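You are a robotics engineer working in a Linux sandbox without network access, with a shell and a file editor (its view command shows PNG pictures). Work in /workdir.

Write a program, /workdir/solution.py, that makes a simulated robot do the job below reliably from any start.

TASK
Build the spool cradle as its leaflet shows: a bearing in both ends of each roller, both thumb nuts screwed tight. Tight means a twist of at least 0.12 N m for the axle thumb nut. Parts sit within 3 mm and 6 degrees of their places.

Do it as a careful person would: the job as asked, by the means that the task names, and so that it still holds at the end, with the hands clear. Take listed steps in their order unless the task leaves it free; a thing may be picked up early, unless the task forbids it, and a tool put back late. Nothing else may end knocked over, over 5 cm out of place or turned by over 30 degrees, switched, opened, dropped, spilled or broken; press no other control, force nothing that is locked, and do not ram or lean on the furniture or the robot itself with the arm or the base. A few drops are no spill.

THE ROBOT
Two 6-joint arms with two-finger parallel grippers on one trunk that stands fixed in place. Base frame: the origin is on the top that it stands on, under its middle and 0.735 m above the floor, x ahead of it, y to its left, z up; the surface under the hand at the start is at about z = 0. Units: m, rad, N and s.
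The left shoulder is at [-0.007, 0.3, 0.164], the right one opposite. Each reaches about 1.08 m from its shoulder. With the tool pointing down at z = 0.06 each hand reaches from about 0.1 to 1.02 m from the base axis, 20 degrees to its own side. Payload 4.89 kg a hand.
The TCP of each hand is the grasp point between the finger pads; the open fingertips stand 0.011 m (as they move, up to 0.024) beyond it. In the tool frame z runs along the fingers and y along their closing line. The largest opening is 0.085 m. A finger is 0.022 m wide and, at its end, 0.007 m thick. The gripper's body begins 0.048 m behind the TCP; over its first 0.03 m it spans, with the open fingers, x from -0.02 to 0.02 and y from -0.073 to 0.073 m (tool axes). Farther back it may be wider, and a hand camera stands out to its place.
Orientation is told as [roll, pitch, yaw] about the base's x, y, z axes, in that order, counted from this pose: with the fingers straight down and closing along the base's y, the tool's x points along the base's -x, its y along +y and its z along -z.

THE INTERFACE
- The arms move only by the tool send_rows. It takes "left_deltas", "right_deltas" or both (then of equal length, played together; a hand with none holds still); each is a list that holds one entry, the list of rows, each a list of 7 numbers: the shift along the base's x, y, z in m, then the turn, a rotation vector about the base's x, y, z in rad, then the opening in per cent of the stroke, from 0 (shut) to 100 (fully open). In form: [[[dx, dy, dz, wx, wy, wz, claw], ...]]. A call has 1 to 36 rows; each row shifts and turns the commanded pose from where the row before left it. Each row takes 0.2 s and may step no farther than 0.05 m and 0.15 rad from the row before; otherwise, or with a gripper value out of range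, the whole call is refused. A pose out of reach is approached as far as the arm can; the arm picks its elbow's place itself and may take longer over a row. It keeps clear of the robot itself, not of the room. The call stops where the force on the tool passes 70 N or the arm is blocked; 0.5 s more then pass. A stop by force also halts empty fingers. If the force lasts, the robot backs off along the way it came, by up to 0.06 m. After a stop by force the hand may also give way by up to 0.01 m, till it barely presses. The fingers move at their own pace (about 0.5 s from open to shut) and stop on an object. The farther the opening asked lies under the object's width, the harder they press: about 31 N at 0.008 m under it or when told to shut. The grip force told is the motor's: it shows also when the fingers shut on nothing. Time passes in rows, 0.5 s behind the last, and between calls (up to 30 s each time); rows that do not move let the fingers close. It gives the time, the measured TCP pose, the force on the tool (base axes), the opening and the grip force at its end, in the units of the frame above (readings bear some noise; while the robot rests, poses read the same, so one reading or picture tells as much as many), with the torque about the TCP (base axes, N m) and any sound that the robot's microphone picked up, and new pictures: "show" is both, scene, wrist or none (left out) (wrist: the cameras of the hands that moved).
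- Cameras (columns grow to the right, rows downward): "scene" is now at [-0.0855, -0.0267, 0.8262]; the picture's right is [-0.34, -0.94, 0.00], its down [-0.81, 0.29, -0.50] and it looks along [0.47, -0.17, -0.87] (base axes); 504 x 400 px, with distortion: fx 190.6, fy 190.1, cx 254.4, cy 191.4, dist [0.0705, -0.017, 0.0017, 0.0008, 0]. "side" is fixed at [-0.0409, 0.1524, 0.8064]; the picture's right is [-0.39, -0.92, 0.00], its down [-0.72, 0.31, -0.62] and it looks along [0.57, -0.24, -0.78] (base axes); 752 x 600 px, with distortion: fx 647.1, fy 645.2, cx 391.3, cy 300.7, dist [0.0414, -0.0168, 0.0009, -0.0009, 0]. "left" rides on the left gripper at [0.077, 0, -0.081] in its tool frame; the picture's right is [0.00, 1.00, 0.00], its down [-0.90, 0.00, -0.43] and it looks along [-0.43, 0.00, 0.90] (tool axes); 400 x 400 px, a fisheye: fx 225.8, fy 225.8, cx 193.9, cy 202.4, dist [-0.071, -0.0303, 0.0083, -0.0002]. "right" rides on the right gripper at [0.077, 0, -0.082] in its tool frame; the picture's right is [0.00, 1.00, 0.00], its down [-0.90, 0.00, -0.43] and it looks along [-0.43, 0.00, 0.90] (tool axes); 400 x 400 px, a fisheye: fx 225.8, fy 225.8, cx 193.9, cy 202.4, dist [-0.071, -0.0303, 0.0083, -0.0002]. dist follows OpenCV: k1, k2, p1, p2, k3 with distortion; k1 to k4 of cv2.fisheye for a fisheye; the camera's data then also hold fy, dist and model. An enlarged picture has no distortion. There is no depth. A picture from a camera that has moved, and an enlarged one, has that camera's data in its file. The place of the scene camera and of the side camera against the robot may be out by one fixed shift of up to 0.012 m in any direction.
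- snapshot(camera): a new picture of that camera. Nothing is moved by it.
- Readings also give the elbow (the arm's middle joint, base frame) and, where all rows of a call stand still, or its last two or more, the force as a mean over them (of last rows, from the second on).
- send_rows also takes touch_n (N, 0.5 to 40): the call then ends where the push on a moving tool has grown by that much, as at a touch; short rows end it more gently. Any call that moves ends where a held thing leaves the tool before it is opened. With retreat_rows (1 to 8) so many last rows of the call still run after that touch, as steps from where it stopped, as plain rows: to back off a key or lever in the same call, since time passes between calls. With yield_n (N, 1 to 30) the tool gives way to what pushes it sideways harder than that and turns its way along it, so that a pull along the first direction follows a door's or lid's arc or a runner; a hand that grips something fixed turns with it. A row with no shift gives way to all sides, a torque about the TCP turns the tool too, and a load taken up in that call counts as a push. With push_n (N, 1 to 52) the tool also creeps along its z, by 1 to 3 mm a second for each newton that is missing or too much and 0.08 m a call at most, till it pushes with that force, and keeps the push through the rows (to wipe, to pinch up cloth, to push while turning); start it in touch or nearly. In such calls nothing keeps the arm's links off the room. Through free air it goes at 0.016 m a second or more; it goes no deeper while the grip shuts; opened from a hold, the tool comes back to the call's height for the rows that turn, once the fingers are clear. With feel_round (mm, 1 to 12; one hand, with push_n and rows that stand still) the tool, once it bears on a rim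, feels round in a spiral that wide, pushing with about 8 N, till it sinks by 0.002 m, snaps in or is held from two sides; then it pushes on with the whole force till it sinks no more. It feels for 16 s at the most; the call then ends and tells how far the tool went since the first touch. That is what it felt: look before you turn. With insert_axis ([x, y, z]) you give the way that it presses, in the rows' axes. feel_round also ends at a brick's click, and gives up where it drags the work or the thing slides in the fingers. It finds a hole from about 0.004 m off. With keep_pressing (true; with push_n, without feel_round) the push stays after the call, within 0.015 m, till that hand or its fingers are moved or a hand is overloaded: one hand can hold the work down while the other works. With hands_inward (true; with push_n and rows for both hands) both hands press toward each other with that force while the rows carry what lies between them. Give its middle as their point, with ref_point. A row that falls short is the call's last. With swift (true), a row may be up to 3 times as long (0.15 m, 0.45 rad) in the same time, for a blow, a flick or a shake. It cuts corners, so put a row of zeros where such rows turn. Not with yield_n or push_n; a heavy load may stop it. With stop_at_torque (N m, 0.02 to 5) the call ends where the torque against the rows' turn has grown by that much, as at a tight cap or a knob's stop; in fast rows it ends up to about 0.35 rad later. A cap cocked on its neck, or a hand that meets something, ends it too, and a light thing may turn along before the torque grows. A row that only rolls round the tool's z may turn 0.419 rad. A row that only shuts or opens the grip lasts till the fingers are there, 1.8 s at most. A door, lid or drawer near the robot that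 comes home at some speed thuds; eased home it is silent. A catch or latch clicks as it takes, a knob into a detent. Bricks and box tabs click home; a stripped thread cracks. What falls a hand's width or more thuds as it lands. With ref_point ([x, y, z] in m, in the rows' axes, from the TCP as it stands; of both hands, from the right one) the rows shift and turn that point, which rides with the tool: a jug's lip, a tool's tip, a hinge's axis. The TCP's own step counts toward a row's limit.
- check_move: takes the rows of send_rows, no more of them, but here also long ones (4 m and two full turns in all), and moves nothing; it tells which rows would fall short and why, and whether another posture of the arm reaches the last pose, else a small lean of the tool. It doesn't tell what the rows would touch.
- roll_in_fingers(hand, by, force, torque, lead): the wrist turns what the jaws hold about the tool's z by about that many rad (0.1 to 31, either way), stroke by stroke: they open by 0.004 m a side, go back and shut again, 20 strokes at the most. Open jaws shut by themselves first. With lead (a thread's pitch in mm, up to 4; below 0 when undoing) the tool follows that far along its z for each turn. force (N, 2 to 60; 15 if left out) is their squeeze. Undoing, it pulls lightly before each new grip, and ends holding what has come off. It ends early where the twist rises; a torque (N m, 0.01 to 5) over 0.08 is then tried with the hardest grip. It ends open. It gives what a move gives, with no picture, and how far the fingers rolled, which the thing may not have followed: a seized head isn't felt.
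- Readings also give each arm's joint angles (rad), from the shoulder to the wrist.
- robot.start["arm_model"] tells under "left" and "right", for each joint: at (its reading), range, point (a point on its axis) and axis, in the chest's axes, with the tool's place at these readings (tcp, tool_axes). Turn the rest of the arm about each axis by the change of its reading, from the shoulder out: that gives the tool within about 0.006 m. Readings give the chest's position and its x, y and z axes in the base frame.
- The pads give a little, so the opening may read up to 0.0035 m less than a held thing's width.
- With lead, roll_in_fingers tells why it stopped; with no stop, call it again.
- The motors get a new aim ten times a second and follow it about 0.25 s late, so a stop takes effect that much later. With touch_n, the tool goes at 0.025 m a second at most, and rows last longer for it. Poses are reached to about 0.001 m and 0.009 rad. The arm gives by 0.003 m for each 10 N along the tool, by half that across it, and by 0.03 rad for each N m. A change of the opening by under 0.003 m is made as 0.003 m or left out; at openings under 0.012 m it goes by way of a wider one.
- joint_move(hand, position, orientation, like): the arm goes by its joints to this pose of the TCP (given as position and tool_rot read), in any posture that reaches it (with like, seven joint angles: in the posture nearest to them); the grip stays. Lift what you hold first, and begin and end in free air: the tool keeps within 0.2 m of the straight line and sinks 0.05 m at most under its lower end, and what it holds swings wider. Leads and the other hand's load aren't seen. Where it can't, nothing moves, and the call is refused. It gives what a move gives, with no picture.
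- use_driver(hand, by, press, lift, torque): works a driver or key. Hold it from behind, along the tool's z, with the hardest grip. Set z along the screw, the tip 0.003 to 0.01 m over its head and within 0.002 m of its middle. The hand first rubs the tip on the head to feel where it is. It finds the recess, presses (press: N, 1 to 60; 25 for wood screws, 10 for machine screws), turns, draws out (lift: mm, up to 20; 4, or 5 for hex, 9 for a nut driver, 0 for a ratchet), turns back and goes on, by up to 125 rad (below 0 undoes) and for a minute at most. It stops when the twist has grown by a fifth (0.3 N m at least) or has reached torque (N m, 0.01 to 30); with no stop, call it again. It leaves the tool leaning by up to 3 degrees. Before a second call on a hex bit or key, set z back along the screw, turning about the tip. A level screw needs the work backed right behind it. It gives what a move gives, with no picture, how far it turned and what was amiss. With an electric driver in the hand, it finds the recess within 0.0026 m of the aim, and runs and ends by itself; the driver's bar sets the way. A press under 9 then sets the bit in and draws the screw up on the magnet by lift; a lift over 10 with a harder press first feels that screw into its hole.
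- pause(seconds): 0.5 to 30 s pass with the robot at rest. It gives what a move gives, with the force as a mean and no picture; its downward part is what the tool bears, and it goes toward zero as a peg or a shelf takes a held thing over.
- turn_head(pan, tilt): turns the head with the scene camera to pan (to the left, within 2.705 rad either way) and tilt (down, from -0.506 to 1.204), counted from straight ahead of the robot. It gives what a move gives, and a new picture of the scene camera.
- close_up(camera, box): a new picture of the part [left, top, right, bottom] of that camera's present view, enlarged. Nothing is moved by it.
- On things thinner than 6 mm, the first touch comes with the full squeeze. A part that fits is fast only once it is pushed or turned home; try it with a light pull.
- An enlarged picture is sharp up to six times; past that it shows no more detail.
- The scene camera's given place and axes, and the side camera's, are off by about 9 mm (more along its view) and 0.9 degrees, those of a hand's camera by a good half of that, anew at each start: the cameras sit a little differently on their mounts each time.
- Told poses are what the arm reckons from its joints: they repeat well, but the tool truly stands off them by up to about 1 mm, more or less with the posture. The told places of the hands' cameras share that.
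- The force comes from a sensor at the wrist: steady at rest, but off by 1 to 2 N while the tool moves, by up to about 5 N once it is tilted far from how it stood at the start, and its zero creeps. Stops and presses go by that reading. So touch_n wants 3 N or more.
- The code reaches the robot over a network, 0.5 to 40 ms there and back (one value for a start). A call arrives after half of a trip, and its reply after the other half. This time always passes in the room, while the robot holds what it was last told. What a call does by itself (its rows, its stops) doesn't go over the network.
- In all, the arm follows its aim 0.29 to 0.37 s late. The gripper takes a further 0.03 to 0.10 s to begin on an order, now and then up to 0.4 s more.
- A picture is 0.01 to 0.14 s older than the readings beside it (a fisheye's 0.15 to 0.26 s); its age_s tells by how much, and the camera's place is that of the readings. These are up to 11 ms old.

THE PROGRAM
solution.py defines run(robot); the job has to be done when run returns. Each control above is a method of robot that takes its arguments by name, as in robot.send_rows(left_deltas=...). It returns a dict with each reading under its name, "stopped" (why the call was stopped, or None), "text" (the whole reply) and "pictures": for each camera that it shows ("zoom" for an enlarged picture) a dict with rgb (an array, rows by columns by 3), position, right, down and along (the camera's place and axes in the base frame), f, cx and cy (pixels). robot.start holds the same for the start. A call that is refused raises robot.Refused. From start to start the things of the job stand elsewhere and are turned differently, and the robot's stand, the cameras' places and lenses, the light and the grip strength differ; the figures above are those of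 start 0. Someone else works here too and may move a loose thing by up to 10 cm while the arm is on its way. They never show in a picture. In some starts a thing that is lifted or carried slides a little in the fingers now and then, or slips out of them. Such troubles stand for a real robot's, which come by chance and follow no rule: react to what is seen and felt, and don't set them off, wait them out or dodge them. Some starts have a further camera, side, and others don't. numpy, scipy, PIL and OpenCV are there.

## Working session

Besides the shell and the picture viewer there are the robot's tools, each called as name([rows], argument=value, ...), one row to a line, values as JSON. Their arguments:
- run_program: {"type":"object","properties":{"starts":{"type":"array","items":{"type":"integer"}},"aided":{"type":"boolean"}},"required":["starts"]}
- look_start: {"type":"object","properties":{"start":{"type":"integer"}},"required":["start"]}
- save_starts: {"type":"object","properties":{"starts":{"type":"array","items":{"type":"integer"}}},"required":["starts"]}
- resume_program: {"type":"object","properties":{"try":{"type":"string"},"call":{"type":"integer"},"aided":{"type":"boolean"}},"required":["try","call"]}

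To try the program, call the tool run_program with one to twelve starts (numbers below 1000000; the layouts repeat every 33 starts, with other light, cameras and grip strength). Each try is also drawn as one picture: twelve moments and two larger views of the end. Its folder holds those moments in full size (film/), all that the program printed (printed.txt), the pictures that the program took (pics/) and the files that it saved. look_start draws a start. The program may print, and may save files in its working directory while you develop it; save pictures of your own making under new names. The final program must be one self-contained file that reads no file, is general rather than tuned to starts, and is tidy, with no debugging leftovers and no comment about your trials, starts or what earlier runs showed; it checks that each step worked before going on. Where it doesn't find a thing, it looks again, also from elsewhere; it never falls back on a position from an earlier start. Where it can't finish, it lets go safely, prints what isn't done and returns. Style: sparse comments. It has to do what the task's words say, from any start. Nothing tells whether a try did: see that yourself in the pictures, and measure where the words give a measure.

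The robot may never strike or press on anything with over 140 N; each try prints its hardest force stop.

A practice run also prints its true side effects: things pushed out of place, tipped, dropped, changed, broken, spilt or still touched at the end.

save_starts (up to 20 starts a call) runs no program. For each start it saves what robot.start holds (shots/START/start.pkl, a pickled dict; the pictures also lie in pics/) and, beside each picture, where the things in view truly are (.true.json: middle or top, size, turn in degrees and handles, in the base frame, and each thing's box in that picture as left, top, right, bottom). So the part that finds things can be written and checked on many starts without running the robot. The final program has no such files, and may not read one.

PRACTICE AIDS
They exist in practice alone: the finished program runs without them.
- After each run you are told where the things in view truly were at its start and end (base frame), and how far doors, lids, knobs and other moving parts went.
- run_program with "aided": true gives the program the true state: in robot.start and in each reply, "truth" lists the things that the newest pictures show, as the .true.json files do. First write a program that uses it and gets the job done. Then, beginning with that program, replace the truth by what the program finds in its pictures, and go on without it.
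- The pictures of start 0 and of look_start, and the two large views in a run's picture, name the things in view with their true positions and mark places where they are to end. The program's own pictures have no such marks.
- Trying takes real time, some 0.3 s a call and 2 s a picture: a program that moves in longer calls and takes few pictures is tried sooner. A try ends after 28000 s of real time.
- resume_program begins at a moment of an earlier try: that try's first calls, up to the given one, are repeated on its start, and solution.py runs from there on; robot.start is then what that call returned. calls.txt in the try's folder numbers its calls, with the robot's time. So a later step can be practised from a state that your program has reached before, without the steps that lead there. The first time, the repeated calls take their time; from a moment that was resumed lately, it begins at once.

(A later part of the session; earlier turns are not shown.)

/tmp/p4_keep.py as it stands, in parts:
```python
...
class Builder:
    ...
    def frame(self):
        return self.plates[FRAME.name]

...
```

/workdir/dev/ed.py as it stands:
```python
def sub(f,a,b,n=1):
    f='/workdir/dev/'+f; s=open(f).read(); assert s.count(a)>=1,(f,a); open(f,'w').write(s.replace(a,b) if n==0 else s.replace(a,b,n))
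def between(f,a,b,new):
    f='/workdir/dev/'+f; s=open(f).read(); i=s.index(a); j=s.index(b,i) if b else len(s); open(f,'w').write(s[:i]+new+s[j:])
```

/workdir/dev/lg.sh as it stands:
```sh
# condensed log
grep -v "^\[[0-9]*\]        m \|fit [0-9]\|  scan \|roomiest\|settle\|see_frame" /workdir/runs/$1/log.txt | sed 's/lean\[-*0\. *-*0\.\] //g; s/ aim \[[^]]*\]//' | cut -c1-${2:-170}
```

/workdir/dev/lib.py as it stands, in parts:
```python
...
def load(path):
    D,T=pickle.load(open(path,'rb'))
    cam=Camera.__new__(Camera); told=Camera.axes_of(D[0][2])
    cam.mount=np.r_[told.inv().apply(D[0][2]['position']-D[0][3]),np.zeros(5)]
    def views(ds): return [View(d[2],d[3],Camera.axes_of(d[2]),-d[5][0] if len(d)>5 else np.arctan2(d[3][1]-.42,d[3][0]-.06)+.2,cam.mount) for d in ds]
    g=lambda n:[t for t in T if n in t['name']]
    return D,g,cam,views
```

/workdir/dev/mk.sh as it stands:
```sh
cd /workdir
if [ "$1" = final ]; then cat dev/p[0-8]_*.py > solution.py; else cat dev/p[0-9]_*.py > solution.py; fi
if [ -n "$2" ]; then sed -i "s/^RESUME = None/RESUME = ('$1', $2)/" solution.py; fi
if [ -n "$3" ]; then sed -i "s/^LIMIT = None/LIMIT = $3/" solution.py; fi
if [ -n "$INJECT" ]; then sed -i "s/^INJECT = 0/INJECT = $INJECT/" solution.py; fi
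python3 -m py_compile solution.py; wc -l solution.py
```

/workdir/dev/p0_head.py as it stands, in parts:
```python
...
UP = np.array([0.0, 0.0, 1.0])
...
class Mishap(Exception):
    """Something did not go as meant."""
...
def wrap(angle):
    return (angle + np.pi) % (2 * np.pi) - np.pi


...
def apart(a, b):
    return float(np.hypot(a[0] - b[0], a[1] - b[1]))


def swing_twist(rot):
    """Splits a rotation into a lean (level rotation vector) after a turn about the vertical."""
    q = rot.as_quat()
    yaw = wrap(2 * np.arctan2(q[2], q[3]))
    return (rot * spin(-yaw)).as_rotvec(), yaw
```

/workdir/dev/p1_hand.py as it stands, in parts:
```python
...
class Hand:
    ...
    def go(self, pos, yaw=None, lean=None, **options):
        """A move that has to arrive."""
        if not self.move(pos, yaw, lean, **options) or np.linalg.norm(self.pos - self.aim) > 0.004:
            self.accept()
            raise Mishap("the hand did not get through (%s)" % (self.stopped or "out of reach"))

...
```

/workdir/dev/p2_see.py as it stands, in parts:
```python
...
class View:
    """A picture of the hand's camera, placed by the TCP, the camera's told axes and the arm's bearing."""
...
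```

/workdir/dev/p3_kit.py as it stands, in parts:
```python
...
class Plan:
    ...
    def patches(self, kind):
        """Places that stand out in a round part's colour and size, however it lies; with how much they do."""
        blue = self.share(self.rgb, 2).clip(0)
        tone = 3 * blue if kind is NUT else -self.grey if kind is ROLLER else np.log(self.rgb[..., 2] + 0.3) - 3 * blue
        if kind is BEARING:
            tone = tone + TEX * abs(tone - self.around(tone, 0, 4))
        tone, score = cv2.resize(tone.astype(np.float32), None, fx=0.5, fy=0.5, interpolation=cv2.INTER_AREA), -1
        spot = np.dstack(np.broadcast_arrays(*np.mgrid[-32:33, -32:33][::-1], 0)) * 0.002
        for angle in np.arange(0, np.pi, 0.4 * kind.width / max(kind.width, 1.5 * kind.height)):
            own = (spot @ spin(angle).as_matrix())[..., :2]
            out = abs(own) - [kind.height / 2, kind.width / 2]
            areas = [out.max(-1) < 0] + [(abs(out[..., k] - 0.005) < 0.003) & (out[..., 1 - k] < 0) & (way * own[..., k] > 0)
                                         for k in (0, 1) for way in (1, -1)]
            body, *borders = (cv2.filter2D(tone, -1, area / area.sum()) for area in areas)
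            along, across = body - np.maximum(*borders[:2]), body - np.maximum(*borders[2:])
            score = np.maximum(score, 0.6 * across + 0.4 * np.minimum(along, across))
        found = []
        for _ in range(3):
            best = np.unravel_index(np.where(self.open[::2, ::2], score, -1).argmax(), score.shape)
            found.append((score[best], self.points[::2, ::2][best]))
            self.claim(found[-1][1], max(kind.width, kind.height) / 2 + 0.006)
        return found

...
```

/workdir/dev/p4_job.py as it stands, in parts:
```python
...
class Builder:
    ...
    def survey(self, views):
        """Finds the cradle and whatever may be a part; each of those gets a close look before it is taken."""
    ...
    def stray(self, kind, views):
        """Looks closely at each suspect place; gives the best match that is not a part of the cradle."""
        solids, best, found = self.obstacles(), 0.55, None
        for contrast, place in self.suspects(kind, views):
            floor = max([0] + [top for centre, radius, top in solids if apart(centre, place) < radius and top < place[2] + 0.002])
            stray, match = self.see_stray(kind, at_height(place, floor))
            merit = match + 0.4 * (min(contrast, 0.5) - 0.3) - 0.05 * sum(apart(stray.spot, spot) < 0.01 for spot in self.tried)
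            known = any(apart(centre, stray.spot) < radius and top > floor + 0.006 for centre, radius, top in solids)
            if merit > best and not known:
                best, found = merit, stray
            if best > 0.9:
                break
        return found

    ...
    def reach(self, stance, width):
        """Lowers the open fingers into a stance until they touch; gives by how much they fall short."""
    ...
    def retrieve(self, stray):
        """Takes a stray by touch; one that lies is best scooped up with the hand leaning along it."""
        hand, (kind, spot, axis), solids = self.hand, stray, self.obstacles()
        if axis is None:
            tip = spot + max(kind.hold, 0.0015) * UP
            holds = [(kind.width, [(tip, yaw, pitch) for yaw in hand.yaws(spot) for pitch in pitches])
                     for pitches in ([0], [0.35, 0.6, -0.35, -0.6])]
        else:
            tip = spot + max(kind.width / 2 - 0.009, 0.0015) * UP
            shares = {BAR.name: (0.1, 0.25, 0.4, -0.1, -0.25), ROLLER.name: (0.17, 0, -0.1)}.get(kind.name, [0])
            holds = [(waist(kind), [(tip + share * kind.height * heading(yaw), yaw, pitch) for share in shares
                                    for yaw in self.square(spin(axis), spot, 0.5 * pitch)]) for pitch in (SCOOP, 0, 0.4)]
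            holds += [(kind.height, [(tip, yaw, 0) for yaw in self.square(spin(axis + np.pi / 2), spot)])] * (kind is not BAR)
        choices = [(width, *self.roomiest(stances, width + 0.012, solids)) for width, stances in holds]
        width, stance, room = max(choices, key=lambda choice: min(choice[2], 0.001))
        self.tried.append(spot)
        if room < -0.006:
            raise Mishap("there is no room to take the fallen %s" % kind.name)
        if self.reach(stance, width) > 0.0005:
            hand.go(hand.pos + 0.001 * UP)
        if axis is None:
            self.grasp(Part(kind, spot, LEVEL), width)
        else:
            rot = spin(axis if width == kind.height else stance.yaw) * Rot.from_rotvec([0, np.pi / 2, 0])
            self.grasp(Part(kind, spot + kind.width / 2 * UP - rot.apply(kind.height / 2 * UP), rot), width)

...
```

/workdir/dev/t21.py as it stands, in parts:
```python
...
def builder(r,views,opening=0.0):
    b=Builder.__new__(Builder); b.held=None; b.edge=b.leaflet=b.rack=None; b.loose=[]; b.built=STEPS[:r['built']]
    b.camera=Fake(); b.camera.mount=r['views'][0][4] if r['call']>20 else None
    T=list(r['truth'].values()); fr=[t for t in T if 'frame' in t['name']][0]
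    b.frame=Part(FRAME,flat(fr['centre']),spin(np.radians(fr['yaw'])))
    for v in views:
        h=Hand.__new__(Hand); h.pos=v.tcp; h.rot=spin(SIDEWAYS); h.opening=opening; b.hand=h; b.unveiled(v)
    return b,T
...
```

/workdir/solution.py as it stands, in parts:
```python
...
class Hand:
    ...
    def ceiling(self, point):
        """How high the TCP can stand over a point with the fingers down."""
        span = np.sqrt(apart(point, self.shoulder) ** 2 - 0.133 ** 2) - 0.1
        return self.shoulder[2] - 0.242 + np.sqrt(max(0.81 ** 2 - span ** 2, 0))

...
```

```bash
cd /workdir/dev; python3 - <<'EOF'
import sys; sys.path.insert(0,'/workdir/dev')
from ed import *
sub('p3_kit.py',"TEX = 2\n\n\n","")
sub('p3_kit.py',"TEX * abs","3 * abs")
f='p4_job.py'
sub(f,"            if best > 0.9:\n","            if best > 0.95:\n")
sub(f,"""        if self.reach(stance, width) > 0.0005:
            hand.go(hand.pos + 0.001 * UP)
""","""        short = self.reach(stance, width)
        if short > kind.width / 2 + 0.008:
            raise Mishap("the fingers met something over the fallen %s" % kind.name)
        if short > 0.0005:
            hand.go(hand.pos + 0.001 * UP)
""")
EOF
cat > t24.py <<'EOF'
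import sys; sys.path.insert(0,"/workdir/dev"); from t21 import *
# first surveys, uncalibrated and calibrated, with finger masks
for run in sys.argv[1:]:
    R=pickle.load(open('/workdir/runs/%s/rec.pkl'%run,'rb')); r=R[0]; good=[x for x in R if 'view' in x][-1]['view'][4]
    out=run
    for mount in (r['views'][0][4],good):
        views=[View(*v[:4],mount) for v in r['views']]; b,T=builder(r,views,0.085); b.camera.mount=mount; b.survey(views)
        fr=[t for t in T if 'frame' in t['name']][0]
        miss=[t['name'].split()[-1] for t in T for k,key in list(KEY.items())+[('cheek','cheek')] if key in t['name'] and not any(p.kind.name==k and apart(p.pos,t['centre'])<0.007 for p in b.loose)]
        out+=' | fr %.0f %.0f n %d miss %s'%(1e3*apart(b.frame.pos,fr['centre']),np.degrees(wrap(swing_twist(b.frame.rot)[1])-np.radians(fr['yaw'])),len(b.loose),miss if mount is good else len(miss))
    print(out)
EOF
python3 t24.py $(cd ../runs; ls -d 031_* 028_* 038_*)
```

```text
028_start10 | fr 9 0 n 13 miss 13 | fr 1 0 n 13 miss []
028_start11 | fr 2 0 n 14 miss 0 | fr 2 0 n 13 miss []
028_start2 | fr 9 -1 n 17 miss 7 | fr 1 -1 n 13 miss []
028_start5 | fr 6 1 n 13 miss 13 | fr 2 1 n 14 miss []
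028_start6 | fr 11 2 n 13 miss 13 | fr 1 2 n 13 miss []
028_start7 | fr 200 -46 n 11 miss 7 | fr 2 2 n 13 miss []
028_start8 | fr 5 -0 n 14 miss 2 | fr 1 -0 n 15 miss []
028_start9 | fr 4 -1 n 14 miss 0 | fr 2 -1 n 16 miss []
031_start1 | fr 6 -3 n 13 miss 9 | fr 2 -3 n 13 miss []
031_start33 | fr 2 0 n 13 miss 0 | fr 2 0 n 13 miss []
031_start36 | fr 4 2 n 14 miss 1 | fr 2 -1 n 13 miss []
031_start37 | fr 6 1 n 17 miss 6 | fr 1 1 n 17 miss []
031_start38 | fr 4 1 n 13 miss 0 | fr 2 1 n 13 miss []
031_start39 | fr 5 -1 n 14 miss 3 | fr 1 -1 n 13 miss []
031_start40 | fr 5 2 n 13 miss 7 | fr 1 2 n 13 miss []
031_start41 | fr 5 -0 n 14 miss 1 | fr 1 -0 n 13 miss []
031_start42 | fr 4 -1 n 13 miss 4 | fr 2 -1 n 14 miss []
031_start43 | fr 8 0 n 13 miss 5 | fr 1 0 n 13 miss []
031_start44 | fr 2 0 n 13 miss 0 | fr 2 0 n 13 miss []
038_start2 | fr 9 -1 n 17 miss 6 | fr 1 -1 n 13 miss []
038_start3 | fr 9 -1 n 17 miss 13 | fr 2 -1 n 13 miss []
038_start5 | fr 6 1 n 12 miss 13 | fr 2 1 n 14 miss []
038_start7 | fr 200 -46 n 11 miss 9 | fr 2 2 n 13 miss []
```

```bash
cd /workdir/dev; sh mk.sh "" "" 3; sed -i 's/0.81 \*\* 2/0.775 ** 2/' ../solution.py; grep -c "0.775" ../solution.py; grep "^LIMIT\|^RESUME\|^INJECT" ../solution.py
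```

```text
1467 solution.py
1
INJECT = 0
LIMIT = 3
RESUME = None
```

run_program(starts=[11], aided=true)

```text
start 11: the program ran to its end; ended at 204 s after 119 calls; force stops 0; side effects: none; picture: runs/039_start11/film.png
truly, at the start (base frame, m): cradle frame middle [0.386, -0.152, 0.055], turned 54.0 degrees; sealed roller bearing middle [0.688, -0.136, 0.015], turned 164.0 degrees; sealed roller bearing middle [0.648, -0.124, 0.015], turned 164.0 degrees; sealed roller bearing middle [0.677, -0.176, 0.015], turned 164.0 degrees; sealed roller bearing middle [0.636, -0.165, 0.015], turned 164.0 degrees; flanged roller middle [0.266, 0.05, 0.036], turned -143.0 degrees; axle spacer middle [0.265, -0.038, 0.004], turned 92.0 degrees; brace bar middle [0.661, -0.23, 0.051], turned 164.0 degrees; flanged roller middle [0.238, -0.168, 0.036], turned -113.0 degrees; axle spacer middle [0.246, -0.112, 0.004], turned 46.0 degrees; brace bar middle [0.621, -0.218, 0.051], turned 164.0 degrees; cradle cheek middle [0.385, 0.045, 0.004], turned 11.0 degrees; axle thumb nut middle [0.518, -0.154, 0.007], turned -97.0 degrees; axle thumb nut middle [0.161, -0.04, 0.007], turned -51.0 degrees; bearing rack middle [0.654, -0.177, 0.011], turned 164.0 degrees; square fan middle [0.85, -0.245, 0.005], turned 175.0 degrees
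truly, at the end (base frame, m): cradle frame middle [0.386, -0.151, 0.055], turned 54.0 degrees; sealed roller bearing middle [0.688, -0.136, 0.015], turned 164.0 degrees; sealed roller bearing middle [0.648, -0.124, 0.015], turned 164.0 degrees; sealed roller bearing middle [0.677, -0.176, 0.015], turned 164.0 degrees; sealed roller bearing middle [0.404, -0.11, 0.015], turned 115.0 degrees; flanged roller middle [0.266, 0.05, 0.036], turned -143.0 degrees; axle spacer middle [0.265, -0.038, 0.004], turned 92.0 degrees; brace bar middle [0.389, -0.172, 0.054], turned 123.0 degrees; flanged roller middle [0.238, -0.168, 0.036], turned -113.0 degrees; axle spacer middle [0.246, -0.112, 0.004], turned 46.0 degrees; brace bar middle [0.407, -0.148, 0.054], turned 82.0 degrees; cradle cheek middle [0.385, 0.045, 0.004], turned 11.0 degrees; axle thumb nut middle [0.518, -0.154, 0.007], turned -97.0 degrees; axle thumb nut middle [0.161, -0.04, 0.007], turned -51.0 degrees; bearing rack middle [0.654, -0.177, 0.011], turned 164.0 degrees; spool cradle leaflet middle [0.372, -0.415, 0.133], turned -171.0 degrees
```

```bash
cd /workdir; grep -v "^\[[0-9]*\]        m \|  scan \|see_frame\|survey\|TRUTH\|fit.*frame" runs/$(ls runs | tail -1)/log.txt | sed 's/lean\[-*0\. *-*0\.\] //g; s/ aim \[[^]]*\]//' | cut -c1-150 | head -64
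```

```text
[31]    calibrate [8] [[5], [5], [5]] [ 388. -152.    0.] yaw54.0 -> ([ 385.7 -151.9    0. ] yaw53.6 0.8500) [  -4.   -35.9 -109.3   -3.7    0.    -2.
[31] >> mount brace bar [ 15. -15.   8.]
[31]    roomiest [[ 614.6 -215.1   62. ], -0.4030, 0] room 17.3
[33]      fit 2 recognise moved [-0.3 -0.2  0. ] [0. 0. 0.] support 0.83 
[33]    roomiest [[ 620.3 -218.3   62. ], -0.4016, 0] room 11.1
[35]    lower 0.0620 5 [  0.    0.  -23.7] -> 0.0621 pos [ 620.  -218.7   85.8] F [-0.6 -0.2  0.3] open 24.1 
[36]      fit 3 recognise moved [ 0.1 -0.2  0. ] [0. 0. 0.] support 0.83 
[37]    settle [ 620.3 -218.4   62. ] -> None pos [ 620.  -218.7   85.8] F [-0.7 -0.3  0.2] open 24.1 
[38]    grasp (brace bar [ 620.3 -218.4    5. ] yaw0.0) 0.0120 -> None open 11.9
[38]    roomiest [[ 406.6 -148.7   65. ], -1.8399, 0] room 12.1
[44]    see_held -> None (brace bar [  0.3  -0.1 -80.8] lean[-0.1 -0.1] yaw23.0) open 11.9
[45]    settle [ 406.6 -148.8   38. ] -1.8399 [ 1.4 -2.5  0. ] [  0.3  -0.1 -80.8] -> None pos [ 406.4 -148.6  118.5] F [-0.1 -0.9 -0.7] open 11.9 
[46]    lower 0.0040 8 [  0.3  -0.1 -80.8] -> 0.0084 pos [ 406.3 -148.7   89.2] F [-0.3  0.   0.3] open 11.9 stopped in row
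[49] >> mount brace bar [-15. -15.   8.]
[49]    roomiest None room -inf
[49]    roomiest [[ 654.5 -228.    62. ], 1.4475, 0.3500] room 41.7
[51]      fit 7 recognise moved [-0.  -0.1  0. ] [0. 0. 0.] support 0.85 
[51]    roomiest None room -inf
[51]    roomiest [[ 660.5 -230.2   62. ], 1.4498, 0.3500] room 41.7
[54]    lower 0.0620 5 [ 10.    0.  -23.7] -> 0.0629 pos [ 660.4 -231.2   88.6] F [-0.5 -0.3 -0.1] open 23.8 
[55]      fit 8 recognise moved [-0.   0.1  0. ] [0. 0. 0.] support 0.78 
[56]    settle [ 660.4 -230.1   62. ] -> None pos [ 660.4 -231.3   87.7] F [-0.6 -0.2 -0.1] open 23.8 
[57]    grasp (brace bar [ 660.4 -230.1    5. ] yaw0.0) 0.0120 -> None open 11.6
[57] >> put_down
[57]    roomiest [[560.  -39.8  57.1], 1.5773, 0.3440] room 78.6
[61]    lower 0.0395 4 [ 13.7   0.  -34.7] -> 0.0457 pos [559.7 -41.6  83. ] F [-0.6 -1.1  0.1] open 11.6 stopped in row
[64]    roomiest [[560. -40.  57.], -1.5643, 0] room 75.0
[66]      fit 9 recognise moved [0.1 0.1 0. ] [0. 0. 0.] support 0.88 
[66]    roomiest [[559.6 -39.9  57. ], -1.5645, 0] room 75.0
[68]    lower 0.0570 5 [  0.    0.  -23.7] -> 0.0570 pos [559.3 -40.3  80.7] F [-1.3 -0.9 -0.2] open 23.8 
[69]      fit 10 recognise moved [0.2 0.2 0. ] [0. 0. 0.] support 0.84 
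[70]    settle [559.3 -40.2  57. ] -> None pos [559.3 -40.3  80.7] F [-1.1 -0.5 -0.3] open 23.8 
[71]    grasp (brace bar [559.3 -40.2   0. ] yaw7.6) 0.0120 -> None open 11.6
[71]    roomiest [[ 388.9 -173.    65. ], -2.4081, 0] room 4.2
[76]    see_held -> None (brace bar [ -0.5  -0.1 -80.7] lean[-0.2  0.3] yaw97.2) open 11.6
[78]    settle [ 388.7 -173.    38. ] -2.4081 [-5.6  1.7 -0. ] [ -0.5  -0.1 -80.7] -> None pos [ 388.1 -172.5  118.6] F [-0.5 -0.1 -0.2] open 11.6 
[79]    lower 0.0040 8 [ -0.5  -0.1 -80.7] -> 0.0082 pos [ 388.  -172.6   88.9] F [-0.5 -0.6  0.3] open 11.6 stopped in row
[82] >> mount bearing [44. 10. 11.]
[82]    roomiest [[ 632.2 -160.9   10. ], -1.1230, 0] room 5.0
[84]      fit 14 recognise moved [0.2 0.1 0. ] [0. 0. 0.] support 1.00 
[84]    roomiest [[ 635.9 -164.7   10. ], -0.8624, 0] room 5.0
[86]    lower 0.0100 5 [  0.    0.  -23.7] -> 0.0101 pos [ 635.7 -164.6   33.8] F [-0.7 -0.3  0.2] open 34.3 
[87]      fit 15 recognise moved [0.1 0.1 0. ] [0. 0. 0.] support 1.00 
[88]    settle [ 635.9 -164.6   10. ] -> None pos [ 635.7 -164.6   33.9] F [-1.  -0.4  0.3] open 34.3 
[89]    grasp (bearing [ 635.9 -164.6   11. ] yaw0.0) 0.0220 -> None open 21.5
[89]    roomiest [[ 403.6 -110.6  101. ], -1.5399, 0] room 24.3
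[94]      fit 19 see_held moved [ 0.1 -0.  -0.2] [-0.3 -0.  -0. ] support 1.00 ('hand [  0.    0.1 -22.9] z 128.3', [([0.403, -0.11, 0.132], 0)])
[94]      fit 20 see_held moved [-0.   0.3  0.3] [0.3 0.1 0. ] support 1.00 ('hand [ -0.2   0.1 -22.6] z 128.6', [([0.403, -0.11, 0.132], 0)])
[94]    see_held -> None (bearing [  0.1   0.  -22.9] yaw49.6) open 21.5
[95]    settle [ 403.5 -110.7  115. ] -1.5399 [-0. -0. -0.] [  0.1   0.  -22.9] -> None pos [ 403.4 -110.3  138.3] F [-0.8 -0.2 -0.2] open 21.5 
[96]    lower 0.0980 13 [  0.1   0.  -22.9] -> 0.1057 pos [ 403.9 -110.9  128.6] F [-0.3  0.1 -3.3] open 20.5 stopped in row
[102]    settle [ 403.5 -110.7  120. ] -> None pos [ 403.6 -110.8  143.9] F [-0.1 -0.5 -0.8] open 13.2 
[105]      @ send_rows {} ['stopped in row 4 (left hand): the held thing left the tool; the commanded pose is now the measured one'] [0.404, -0.1111, 
[105]    press [ 403.5 -110.7   78. ] [  0.    0.  -23.7] -> 0.0774 pos [ 404.  -111.1  104. ] F [-0.3 -0.1 -1.2] open 12.5 stopped in row
[106]    roomiest [[ 403.5 -110.7   18. ], 1.6015, 0.6000] room 12.2
[110]    settle [ 403.5 -110.7  128. ] 1.6015 [-599.7  -18.4    0. ] [ 10.    0.  -23.7] -> None pos [ 403.5 -106.1  153.3] F [-1.2 -1.4 -0.1] open 12
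[117]    press [ 403.5 -110.7   18. ] [ 10.    0.  -23.7] -> 0.0177 pos [ 402.7 -105.1   46.3] F [-0.7 -1.3 -0.7] open 12.5 
[118] LIMIT 'limit' 
[119] END frame[ 386 -151   55]/0 bearing[ 688 -136   15]/0 bearing[ 648 -124   15]/0 bearing[ 677 -176   15]/0 bearing[ 404 -110   15]/2 roller[266  
```

```bash
cd /workdir/dev; cat > dr.sh <<'EOF'
# drops and what came of them
sh /workdir/dev/lg.sh $1 300 | grep "DROP\|!!\|TRUTH\| stray \|>> put_down\|heard\|Error" | grep -v "injected" | sed 's/ | .*//; s/ pos \[/ [/; s/ F \[.*//; s/ stray [a-z ]*\[6\] ->/ stray/; s/ open 0.0//; s/bearing\[/[/g; s/  */ /g; s/the hand did not get through//; s/(left hand)//' | cut -c1-${2:-110}
EOF
INJECT=0.7 sh mk.sh
```

```text
1467 solution.py
```

run_program(starts=[35,38,40,42,43,41], aided=true)

```text
start 35: the simulator could not run this start; take another

start 38: the program ran to its end; ended at 720 s after 463 calls; force stops 0; side effects: none; picture: runs/040_start38/film.png
truly, at the start (base frame, m): cradle frame middle [0.326, -0.176, 0.055], turned 170.0 degrees; sealed roller bearing middle [0.646, 0.008, 0.015], turned 152.0 degrees; sealed roller bearing middle [0.609, 0.028, 0.015], turned 152.0 degrees; sealed roller bearing middle [0.627, -0.029, 0.015], turned 152.0 degrees; sealed roller bearing middle [0.59, -0.009, 0.015], turned 152.0 degrees; flanged roller middle [0.511, -0.191, 0.036], turned 161.0 degrees; axle spacer middle [0.265, 0.054, 0.004], turned 109.0 degrees; brace bar middle [0.601, -0.078, 0.051], turned 152.0 degrees; flanged roller middle [0.251, -0.094, 0.036], turned 35.0 degrees; axle spacer middle [0.166, 0.035, 0.004], turned -111.0 degrees; brace bar middle [0.563, -0.059, 0.051], turned 152.0 degrees; cradle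 cheek middle [0.42, -0.005, 0.004], turned 21.0 degrees; axle thumb nut middle [0.247, -0.005, 0.007], turned 15.0 degrees; axle thumb nut middle [0.176, -0.1, 0.007], turned -13.0 degrees; spool cradle leaflet middle [0.427, -0.42, 0.133], turned 164.0 degrees; bearing rack middle [0.605, -0.025, 0.011], turned 152.0 degrees
truly, at the end (base frame, m): cradle frame middle [0.331, -0.181, 0.055], turned 173.0 degrees; sealed roller bearing middle [0.646, 0.008, 0.015], turned 152.0 degrees; sealed roller bearing middle [0.3, 0.02, 0.004], turned 132.0 degrees; sealed roller bearing middle [0.44, -0.1, 0.004], turned -132.0 degrees; sealed roller bearing middle [0.287, -0.185, 0.105], turned 104.0 degrees; flanged roller middle [0.511, -0.191, 0.036], turned 161.0 degrees; axle spacer middle [0.265, 0.054, 0.004], turned 109.0 degrees; brace bar middle [0.348, -0.168, 0.054], turned -142.0 degrees; flanged roller middle [0.251, -0.094, 0.036], turned 35.0 degrees; axle spacer middle [0.166, 0.035, 0.004], turned -111.0 degrees; brace bar middle [0.318, -0.164, 0.054], turned 26.0 degrees; cradle cheek middle [0.42, -0.005, 0.004], turned 21.0 degrees; axle thumb nut middle [0.247, -0.005, 0.007], turned 15.0 degrees; axle thumb nut middle [0.176, -0.1, 0.007], turned -13.0 degrees; spool cradle leaflet middle [0.427, -0.42, 0.133], turned 164.0 degrees; bearing rack middle [0.604, -0.025, 0.011], turned 152.0 degrees
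Stopped: the fingers met something over the fallen bearing
Not fitted: bearing, bearing, roller, roller, bearing, bearing, spacer, spacer, cheek, thumb nut, thumb nut

start 40: the program ran to its end; ended at 921 s after 482 calls; force stops 0; side effects: none; picture: runs/040_start40/film.png
truly, at the start (base frame, m): cradle frame middle [0.421, -0.166, 0.055], turned 46.0 degrees; sealed roller bearing middle [0.655, 0.014, 0.015], turned -176.0 degrees; sealed roller bearing middle [0.613, 0.012, 0.015], turned -176.0 degrees; sealed roller bearing middle [0.658, -0.027, 0.015], turned -176.0 degrees; sealed roller bearing middle [0.616, -0.03, 0.015], turned -176.0 degrees; flanged roller middle [0.177, -0.176, 0.036], turned 151.0 degrees; axle spacer middle [0.274, -0.028, 0.004], turned -130.0 degrees; brace bar middle [0.662, -0.083, 0.051], turned -176.0 degrees; flanged roller middle [0.496, -0.054, 0.036], turned -115.0 degrees; axle spacer middle [0.341, 0.001, 0.004], turned 114.0 degrees; brace bar middle [0.62, -0.086, 0.051], turned -176.0 degrees; cradle cheek middle [0.504, 0.021, 0.004], turned -3.0 degrees; axle thumb nut middle [0.241, -0.164, 0.007], turned -163.0 degrees; axle thumb nut middle [0.345, -0.044, 0.007], turned -28.0 degrees; spool cradle leaflet middle [0.392, -0.406, 0.133], turned 163.0 degrees; bearing rack middle [0.637, -0.036, 0.011], turned -176.0 degrees
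truly, at the end (base frame, m): cradle frame middle [0.421, -0.166, 0.055], turned 46.0 degrees; sealed roller bearing middle [0.655, 0.014, 0.015], turned -176.0 degrees; sealed roller bearing middle [0.613, 0.012, 0.015], turned -176.0 degrees; sealed roller bearing middle [0.658, -0.027, 0.015], turned -176.0 degrees; sealed roller bearing middle [0.616, -0.03, 0.015], turned -176.0 degrees; flanged roller middle [0.177, -0.176, 0.036], turned 151.0 degrees; axle spacer middle [0.274, -0.028, 0.004], turned -130.0 degrees; brace bar middle [0.442, -0.166, 0.054], turned 179.0 degrees; flanged roller middle [0.496, -0.054, 0.036], turned -115.0 degrees; axle spacer middle [0.341, 0.001, 0.004], turned 114.0 degrees; brace bar middle [0.641, -0.336, 0.006], turned 138.0 degrees; cradle cheek middle [0.504, 0.021, 0.004], turned -3.0 degrees; axle thumb nut middle [0.241, -0.164, 0.007], turned -163.0 degrees; axle thumb nut middle [0.345, -0.044, 0.007], turned -28.0 degrees; bearing rack middle [0.637, -0.036, 0.011], turned -176.0 degrees; bed probe middle [0.826, -0.005, 0.01], turned -180.0 degrees
Stopped: no brace bar is to be seen
Not fitted: brace bar, bearing, bearing, roller, roller, bearing, bearing, spacer, spacer, cheek, thumb nut, thumb nut

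start 42: the program ran to its end; ended at 1259 s after 773 calls; force stops 0; side effects: none; picture: runs/040_start42/film.png
truly, at the start (base frame, m): cradle frame middle [0.4, -0.108, 0.055], turned 1.0 degrees; sealed roller bearing middle [0.604, -0.02, 0.015], turned -159.0 degrees; sealed roller bearing middle [0.564, -0.035, 0.015], turned -159.0 degrees; sealed roller bearing middle [0.619, -0.059, 0.015], turned -159.0 degrees; sealed roller bearing middle [0.58, -0.074, 0.015], turned -159.0 degrees; flanged roller middle [0.316, -0.237, 0.036], turned 76.0 degrees; axle spacer middle [0.473, -0.031, 0.004], turned -78.0 degrees; brace bar middle [0.639, -0.111, 0.051], turned -159.0 degrees; flanged roller middle [0.188, -0.23, 0.036], turned -79.0 degrees; axle spacer middle [0.168, 0.04, 0.004], turned 3.0 degrees; brace bar middle [0.6, -0.126, 0.051], turned -159.0 degrees; cradle cheek middle [0.359, 0.004, 0.004], turned -178.0 degrees; axle thumb nut middle [0.492, -0.213, 0.007], turned 44.0 degrees; axle thumb nut middle [0.251, -0.066, 0.007], turned -126.0 degrees; spool cradle leaflet middle [0.501, -0.397, 0.133], turned 178.0 degrees; bearing rack middle [0.602, -0.073, 0.011], turned -159.0 degrees
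truly, at the end (base frame, m): cradle frame middle [0.402, -0.11, 0.055], turned 2.0 degrees; sealed roller bearing middle [0.261, -0.14, 0.004], turned 162.0 degrees; sealed roller bearing middle [0.358, -0.101, 0.107], turned -97.0 degrees; sealed roller bearing middle [0.446, -0.099, 0.015], turned -169.0 degrees; sealed roller bearing middle [0.22, 0.0, 0.004], turned -163.0 degrees; flanged roller middle [0.316, -0.238, 0.036], turned 76.0 degrees; axle spacer middle [0.473, -0.031, 0.004], turned -78.0 degrees; brace bar middle [0.388, -0.125, 0.054], turned -68.0 degrees; flanged roller middle [0.188, -0.23, 0.036], turned -79.0 degrees; axle spacer middle [0.168, 0.04, 0.004], turned 3.0 degrees; brace bar middle [0.418, -0.125, 0.054], turned -150.0 degrees; cradle cheek middle [0.359, 0.004, 0.004], turned -178.0 degrees; axle thumb nut middle [0.492, -0.213, 0.007], turned 44.0 degrees; axle thumb nut middle [0.251, -0.066, 0.007], turned -126.0 degrees; green grease pot middle [0.055, 0.085, 0.03], turned 90.0 degrees; spool cradle leaflet middle [0.501, -0.397, 0.133], turned 178.0 degrees
Stopped: the fingers missed the bearing
Not fitted: bearing, roller, roller, bearing, bearing, spacer, spacer, cheek, thumb nut, thumb nut

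start 43: the program ran to its end; ended at 985 s after 591 calls; force stops 0; side effects: none; picture: runs/040_start43/film.png
truly, at the start (base frame, m): cradle frame middle [0.379, -0.089, 0.055], turned 0.0 degrees; sealed roller bearing middle [0.629, -0.074, 0.015], turned -166.0 degrees; sealed roller bearing middle [0.588, -0.085, 0.015], turned -166.0 degrees; sealed roller bearing middle [0.639, -0.115, 0.015], turned -166.0 degrees; sealed roller bearing middle [0.599, -0.125, 0.015], turned -166.0 degrees; flanged roller middle [0.418, -0.187, 0.036], turned 93.0 degrees; axle spacer middle [0.598, -0.007, 0.004], turned 141.0 degrees; brace bar middle [0.653, -0.169, 0.051], turned -166.0 degrees; flanged roller middle [0.184, -0.068, 0.036], turned 27.0 degrees; axle spacer middle [0.254, -0.036, 0.004], turned 34.0 degrees; brace bar middle [0.612, -0.18, 0.051], turned -166.0 degrees; cradle cheek middle [0.407, -0.006, 0.004], turned -178.0 degrees; axle thumb nut middle [0.301, -0.156, 0.007], turned -158.0 degrees; axle thumb nut middle [0.307, 0.05, 0.007], turned -92.0 degrees; spool cradle leaflet middle [0.458, -0.419, 0.133], turned -176.0 degrees; bearing rack middle [0.621, -0.127, 0.011], turned -166.0 degrees
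truly, at the end (base frame, m): cradle frame middle [0.382, -0.091, 0.055], turned 0.0 degrees; sealed roller bearing middle [0.52, -0.041, 0.004], turned -144.0 degrees; sealed roller bearing middle [0.54, 0.02, 0.004], turned -107.0 degrees; sealed roller bearing middle [0.637, -0.113, 0.015], turned -165.0 degrees; sealed roller bearing middle [0.275, -0.123, 0.004], turned -7.0 degrees; flanged roller middle [0.418, -0.187, 0.036], turned 93.0 degrees; axle spacer middle [0.598, -0.007, 0.004], turned 141.0 degrees; brace bar middle [0.367, -0.106, 0.054], turned -79.0 degrees; flanged roller middle [0.184, -0.068, 0.036], turned 27.0 degrees; axle spacer middle [0.254, -0.036, 0.004], turned 34.0 degrees; brace bar middle [0.397, -0.106, 0.054], turned -159.0 degrees; cradle cheek middle [0.407, -0.008, 0.004], turned -178.0 degrees; axle thumb nut middle [0.301, -0.156, 0.007], turned -158.0 degrees; axle thumb nut middle [0.307, 0.05, 0.007], turned -92.0 degrees; bearing rack middle [0.617, -0.125, 0.011], turned -165.0 degrees; green grease pot middle [0.055, 0.085, 0.03], turned 90.0 degrees
Stopped: the fingers missed the bearing
Not fitted: bearing, bearing, roller, roller, bearing, bearing, spacer, spacer, cheek, thumb nut, thumb nut

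start 41: the program ran to its end; ended at 1003 s after 564 calls; force stops 0; side effects: cc bottle is still touched; picture: runs/040_start41/film.png
truly, at the start (base frame, m): cradle frame middle [0.499, -0.093, 0.055], turned 105.0 degrees; sealed roller bearing middle [0.7, -0.062, 0.015], turned 147.0 degrees; sealed roller bearing middle [0.665, -0.039, 0.015], turned 147.0 degrees; sealed roller bearing middle [0.677, -0.097, 0.015], turned 147.0 degrees; sealed roller bearing middle [0.642, -0.074, 0.015], turned 147.0 degrees; flanged roller middle [0.241, -0.126, 0.036], turned -41.0 degrees; axle spacer middle [0.56, 0.055, 0.004], turned 169.0 degrees; brace bar middle [0.647, -0.144, 0.051], turned 147.0 degrees; flanged roller middle [0.207, 0.002, 0.036], turned -98.0 degrees; axle spacer middle [0.483, 0.073, 0.004], turned 143.0 degrees; brace bar middle [0.612, -0.121, 0.051], turned 147.0 degrees; cradle cheek middle [0.37, -0.033, 0.004], turned -104.0 degrees; axle thumb nut middle [0.232, -0.201, 0.007], turned -105.0 degrees; axle thumb nut middle [0.342, 0.106, 0.007], turned -172.0 degrees; spool cradle leaflet middle [0.535, -0.357, 0.133], turned -168.0 degrees; bearing rack middle [0.656, -0.091, 0.011], turned 147.0 degrees
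truly, at the end (base frame, m): cradle frame middle [0.503, -0.095, 0.055], turned 106.0 degrees; sealed roller bearing middle [0.7, -0.062, 0.015], turned 147.0 degrees; sealed roller bearing middle [0.665, -0.039, 0.015], turned 147.0 degrees; sealed roller bearing middle [0.522, -0.14, 0.012], turned 131.0 degrees; sealed roller bearing middle [0.481, -0.056, 0.015], turned 157.0 degrees; flanged roller middle [0.241, -0.126, 0.036], turned -41.0 degrees; axle spacer middle [0.56, 0.055, 0.004], turned 169.0 degrees; brace bar middle [0.513, -0.077, 0.054], turned -169.0 degrees; flanged roller middle [0.207, 0.002, 0.036], turned -98.0 degrees; axle spacer middle [0.483, 0.073, 0.004], turned 143.0 degrees; brace bar middle [0.522, -0.106, 0.054], turned 66.0 degrees; cradle cheek middle [0.37, -0.033, 0.004], turned -104.0 degrees; axle thumb nut middle [0.232, -0.201, 0.007], turned -105.0 degrees; axle thumb nut middle [0.342, 0.106, 0.007], turned -172.0 degrees; bed probe middle [0.826, 0.045, 0.01], turned -180.0 degrees; linear bearing middle [0.87, 0.045, 0.011], turned 180.0 degrees
Stopped: the hand did not get through (stopped in row 16 (left hand): the arm was blocked (upper arm on something outside); the commanded pose is now the measured one)
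Not fitted: bearing, roller, roller, bearing, bearing, spacer, spacer, cheek, thumb nut, thumb nut
```

```bash
cd /workdir; for r in 38 42; do echo "== $r"; sh dev/dr.sh 040_start$r | head -44; done
```

```text
== 38
[57] ## DROP brace bar [601. -78.5 209.1]
[70] TRUTH bar[600 -78 51]/0 bar[ 314 -159 54]/0
[105] ## DROP bearing [ 281.2 -178.6 139. ]
[106] !!  (stopped in row 1 : the held thing left the tool; the commanded pose is now the measured one) [ 281.
[120] TRUTH [646 8 15]/0 [609 28 15]/0 [627 -29 15]/0 [ 286 -180 110]/13
[151] stray (bearing [ 292.4 -183.3 8. ] None) 
[156] !! the fingers missed the bearing [ 287. -184. 34.9]
[170] TRUTH [646 8 15]/0 [609 28 15]/0 [627 -29 15]/0 [ 286 -184 110]/13
[197] stray (bearing [ 289.2 -181.3 8. ] 1.2600) 
[199] !! the fingers met something over the fallen bearing [ 289.7 -181.3 66.4]
[213] TRUTH [646 8 15]/0 [609 28 15]/0 [627 -29 15]/0 [ 286 -184 109]/3
[242] stray None 
[274] !! the bearing does not go in [ 286.5 -184.6 132.1]
[275] >> put_down
[294] TRUTH [646 8 15]/0 [609 28 15]/0 [ 440 -100 4]/0 [ 287 -185 106]/0
[327] stray None 
[359] !! the bearing does not go in [ 286.9 -185.5 132. ]
[360] >> put_down
[379] TRUTH [646 8 15]/0 [300 20 4]/0 [ 440 -100 4]/0 [ 287 -185 105]/3
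[410] stray (bearing [ 290. -144.9 8. ] 1.4400) 
[413] !! the fingers met something over the fallen bearing [ 289.8 -144.4 90.9]
[427] TRUTH [646 8 15]/0 [300 20 4]/0 [ 440 -100 4]/0 [ 287 -185 105]/3
[458] stray (bearing [ 306.5 -152.9 8. ] 0.9000) 
[460] !! the fingers met something over the fallen bearing [ 306.5 -153.3 92.4]
== 42
[43] ## DROP brace bar [ 414.9 -123. 208.1]
[56] TRUTH bar[ 639 -111 51]/0 bar[ 327 -210 6]/90
[71] stray (brace bar [ 326.6 -210.1 0. ] 0.0712) 
[75] >> put_down
[95] TRUTH bar[ 639 -111 51]/0 bar[ 260 -139 46]/0
[106] stray None 
[124] !! no brace bar is to be seen [ 414.2 -122.8 151.8]
[137] TRUTH bar[ 639 -111 51]/0 bar[ 415 -123 54]/0
[146] stray None 
[146] !! no brace bar is to be seen [ 324.2 -205.2 152.5]
[159] TRUTH bar[ 639 -111 51]/0 bar[ 415 -123 54]/0
[168] stray None 
[168] !! no brace bar is to be seen [ 324.1 -204.9 152.7]
[181] TRUTH bar[ 639 -111 51]/0 bar[ 415 -123 54]/0
[187] stray None 
[187] !! no brace bar is to be seen [ 382.5 -122.7 152.1]
[200] TRUTH bar[ 639 -111 51]/0 bar[ 415 -123 54]/0
[207] stray None 
[234] ## DROP bearing [ 463.3 -122.5 151.5]
[247] TRUTH [604 -20 15]/0 [564 -35 15]/0 [619 -59 15]/0 [ 492 -110 4]/0
[309] ## DROP bearing [357.3 -99.7 137.4]
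[323] TRUTH [604 -19 15]/0 [ 357 -100 109]/0 [445 -98 15]/0 [ 492 -110 4]/0
[342] !! the bearing is not between the fingers [356.4 -98.8 130.6]
[356] TRUTH [604 -19 15]/0 [ 357 -100 109]/0 [445 -98 15]/0 [ 492 -110 4]/0
[400] !! the bearing does not go in [ 357.9 -101.4 134.4]
[401] >> put_down
[420] TRUTH [ 240 -139 4]/0 [ 358 -100 108]/1 [446 -98 15]/0 [ 492 -110 4]/0
[449] stray (bearing [335.3 33.8 0. ] 1.6200) 
[452] !! the fingers met something over the fallen bearing [336.2 24. 72.7]
[466] TRUTH [ 240 -139 4]/0 [ 358 -101 107]/3 [446 -99 15]/0 [ 492 -110 4]/0
[497] stray None 
[531] !! the bearing does not go in [ 358.6 -102.7 135.7]
[532] >> put_down
[551] TRUTH [ 240 -139 4]/0 [ 358 -101 107]/2 [446 -99 15]/0 [220 1 4]/0
[586] stray None 
[621] !! the bearing does not go in [ 358.8 -101.7 135.6]
[622] >> put_down
[641] TRUTH [ 240 -139 4]/0 [ 358 -101 107]/1 [446 -99 15]/0 [220 0 4]/0
[678] stray None 
[711] !! the bearing does not go in [ 356.6 -101.6 135.3]
[712] >> put_down
[731] TRUTH [ 261 -140 4]/0 [ 358 -101 107]/1 [446 -99 15]/0 [220 0 4]/0
[766] stray (bearing [ 261.9 -138.2 7. ] 2.5200) 
[770] !! the fingers missed the bearing [ 262.4 -138.7 32.8]
```

```bash
cd /workdir; for r in 43 41; do echo "== $r"; sh dev/dr.sh 040_start$r 130| head -40; done; echo == 40; sh dev/dr.sh 040_start40 | head -8
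```

```text
== 43
[59] ## DROP brace bar [ 518.1 -120.4 209.1]
[72] TRUTH bar[615 -87 11]/90 bar[ 394 -104 54]/0
[85] stray (brace bar [614.5 -86.6 5. ] 1.8040) 
[88] >> put_down
[109] TRUTH bar[ 520 -160 6]/90 bar[ 394 -104 54]/0
[124] stray (brace bar [ 520.1 -160.6 0. ] 1.1393) 
[128] >> put_down
[148] TRUTH bar[ 520 -161 46]/180 bar[ 394 -104 54]/0
[186] ## DROP bearing [ 355.7 -139.3 151.4]
[199] TRUTH [628 -68 15]/49 [596 -78 14]/41 [ 640 -115 15]/0 [ 275 -123 4]/180
[232] stray (bearing [623.9 -58.9 11. ] 1.0800) 
[237] !! the fingers missed the bearing [629.2 -50.1 36.4]
[251] TRUTH [612 -67 9]/0 [595 -79 14]/40 [ 639 -115 15]/0 [ 275 -123 4]/180
[266] stray (bearing [610.4 -65.6 5. ] None) 
[271] !! the fingers missed the bearing [609.8 -66.3 44. ]
[285] TRUTH [611 -64 9]/0 [595 -77 14]/46 [ 637 -113 15]/0 [ 275 -123 4]/180
[302] stray (bearing [601.1 -70.2 11. ] 2.1600) 
[307] !! the fingers missed the bearing [601. -69.9 39.7]
[321] TRUTH [615 -58 9]/0 [600 -73 9]/0 [ 637 -113 15]/0 [ 275 -123 4]/180
[338] stray (bearing [599.7 -72.8 5. ] None) 
[341] >> put_down
[361] TRUTH [615 -59 9]/0 [540 20 4]/0 [ 637 -113 15]/0 [ 275 -123 4]/180
[378] stray (bearing [614.9 -58.5 5. ] None) 
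[382] >> put_down
[402] TRUTH [520 -41 4]/0 [540 20 4]/0 [ 637 -113 15]/0 [ 275 -123 4]/180
[433] stray (bearing [412. 25.8 0. ] 1.6200) 
[439] !! the fingers missed the bearing [411.7 24. 32.5]
[453] TRUTH [520 -41 4]/0 [540 20 4]/0 [ 637 -113 15]/0 [ 275 -123 4]/180
[484] stray (bearing [388. -57.3 0. ] 1.6200) 
[490] !! the fingers missed the bearing [388.3 -57.2 32.6]
[504] TRUTH [520 -41 4]/0 [540 20 4]/0 [ 637 -113 15]/0 [ 275 -123 4]/180
[533] stray (bearing [540.5 19.8 7. ] None) 
[537] !! the fingers missed the bearing [540.7 19.9 32. ]
[551] TRUTH [520 -41 4]/0 [540 20 4]/0 [ 637 -113 15]/0 [ 275 -123 4]/180
[582] stray (bearing [336.7 -57.3 0. ] 1.6200) 
[588] !! the fingers missed the bearing [337. -57.7 32.5]
== 41
[43] ## DROP brace bar [509.6 -74.6 208.3]
[56] TRUTH bar[ 647 -144 51]/0 bar[444 27 6]/90
[67] stray (brace bar [444.6 26.6 0. ] 2.2787) 
[70] >> put_down
[91] TRUTH bar[ 647 -144 51]/0 bar[ 381 -161 6]/90
[104] stray (brace bar [ 379.9 -161.4 0. ] 0.4747) 
[108] >> put_down
[128] TRUTH 
[166] ## DROP brace bar [ 517.6 -105.7 118. ]
[180] TRUTH bar[510 -76 54]/0 bar[ 552 -155 6]/90
[191] stray (brace bar [ 552.1 -155.4 0. ] 1.8277) 
[194] >> put_down
[215] TRUTH bar[510 -76 54]/0 bar[ 382 -164 6]/90
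[226] stray (brace bar [ 381.9 -164.1 0. ] 0.4747) 
[230] >> put_down
[250] TRUTH bar[510 -76 54]/0 bar[ 379 -160 46]/180
[317] ## DROP bearing [ 505. -149. 152.4]
[330] TRUTH [700 -62 15]/0 [665 -39 15]/0 [ 519 -140 12]/0 [480 -55 15]/3
[345] stray (bearing [ 518.8 -140.2 8. ] None) 
[347] !! the fingers met something over the fallen bearing [ 518.9 -140.4 71.9]
[361] TRUTH [700 -62 15]/0 [665 -39 15]/0 [ 520 -141 12]/0 [481 -56 15]/3
[376] stray (bearing [ 520.1 -141.3 8. ] None) 
[378] !! the fingers met something over the fallen bearing [ 520.2 -141.4 71.9]
[392] TRUTH [700 -62 15]/0 [665 -39 15]/0 [ 522 -140 12]/0 [481 -56 15]/3
[407] stray (bearing [ 522.6 -140.2 8. ] None) 
[409] !! the fingers met something over the fallen bearing [ 523. -139.7 133.3]
[423] TRUTH [700 -62 15]/0 [665 -39 15]/0 [ 522 -140 12]/0 [481 -56 15]/3
[440] stray (bearing [ 522.6 -140.5 8. ] None) 
[442] !! the fingers met something over the fallen bearing [ 522.4 -140.8 133.1]
[456] TRUTH [700 -62 15]/0 [665 -39 15]/0 [ 522 -140 12]/0 [481 -56 15]/3
[473] stray (bearing [ 522.5 -140.3 8. ] None) 
[475] !! the fingers met something over the fallen bearing [ 521.8 -140.4 133.2]
[489] TRUTH [700 -62 15]/0 [665 -39 15]/0 [ 522 -140 12]/0 [481 -56 15]/3
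[514] stray (bearing [ 522.9 -140.4 8. ] None) 
[516] !! the fingers met something over the fallen bearing [ 523.8 -140.5 133.2]
[530] TRUTH [700 -62 15]/0 [665 -39 15]/0 [ 522 -140 12]/0 [481 -56 15]/3
[562] !!  (stopped in row 16 : the arm was blocked (upper arm on something outside); the commanded pose is now the measured one) [
== 40
[43] ## DROP brace bar [ 452.8 -191. 208. ]
[56] TRUTH bar[662 -83 51]/0 bar[ 641 -336 6]/90
[73] stray (brace bar [ 640.5 -336.8 0. ] 0.8308) 
[73] !! there is no room to take the fallen brace bar [547.7 147.1 153.1]
[86] TRUTH bar[662 -83 51]/0 bar[ 641 -336 6]/90
[103] stray (brace bar [ 640.5 -336.8 0. ] 0.8308) 
[103] !! there is no room to take the fallen brace bar [ 641.9 -242.5 152.8]
[117] TRUTH bar[662 -83 51]/0 bar[ 641 -336 6]/90
```

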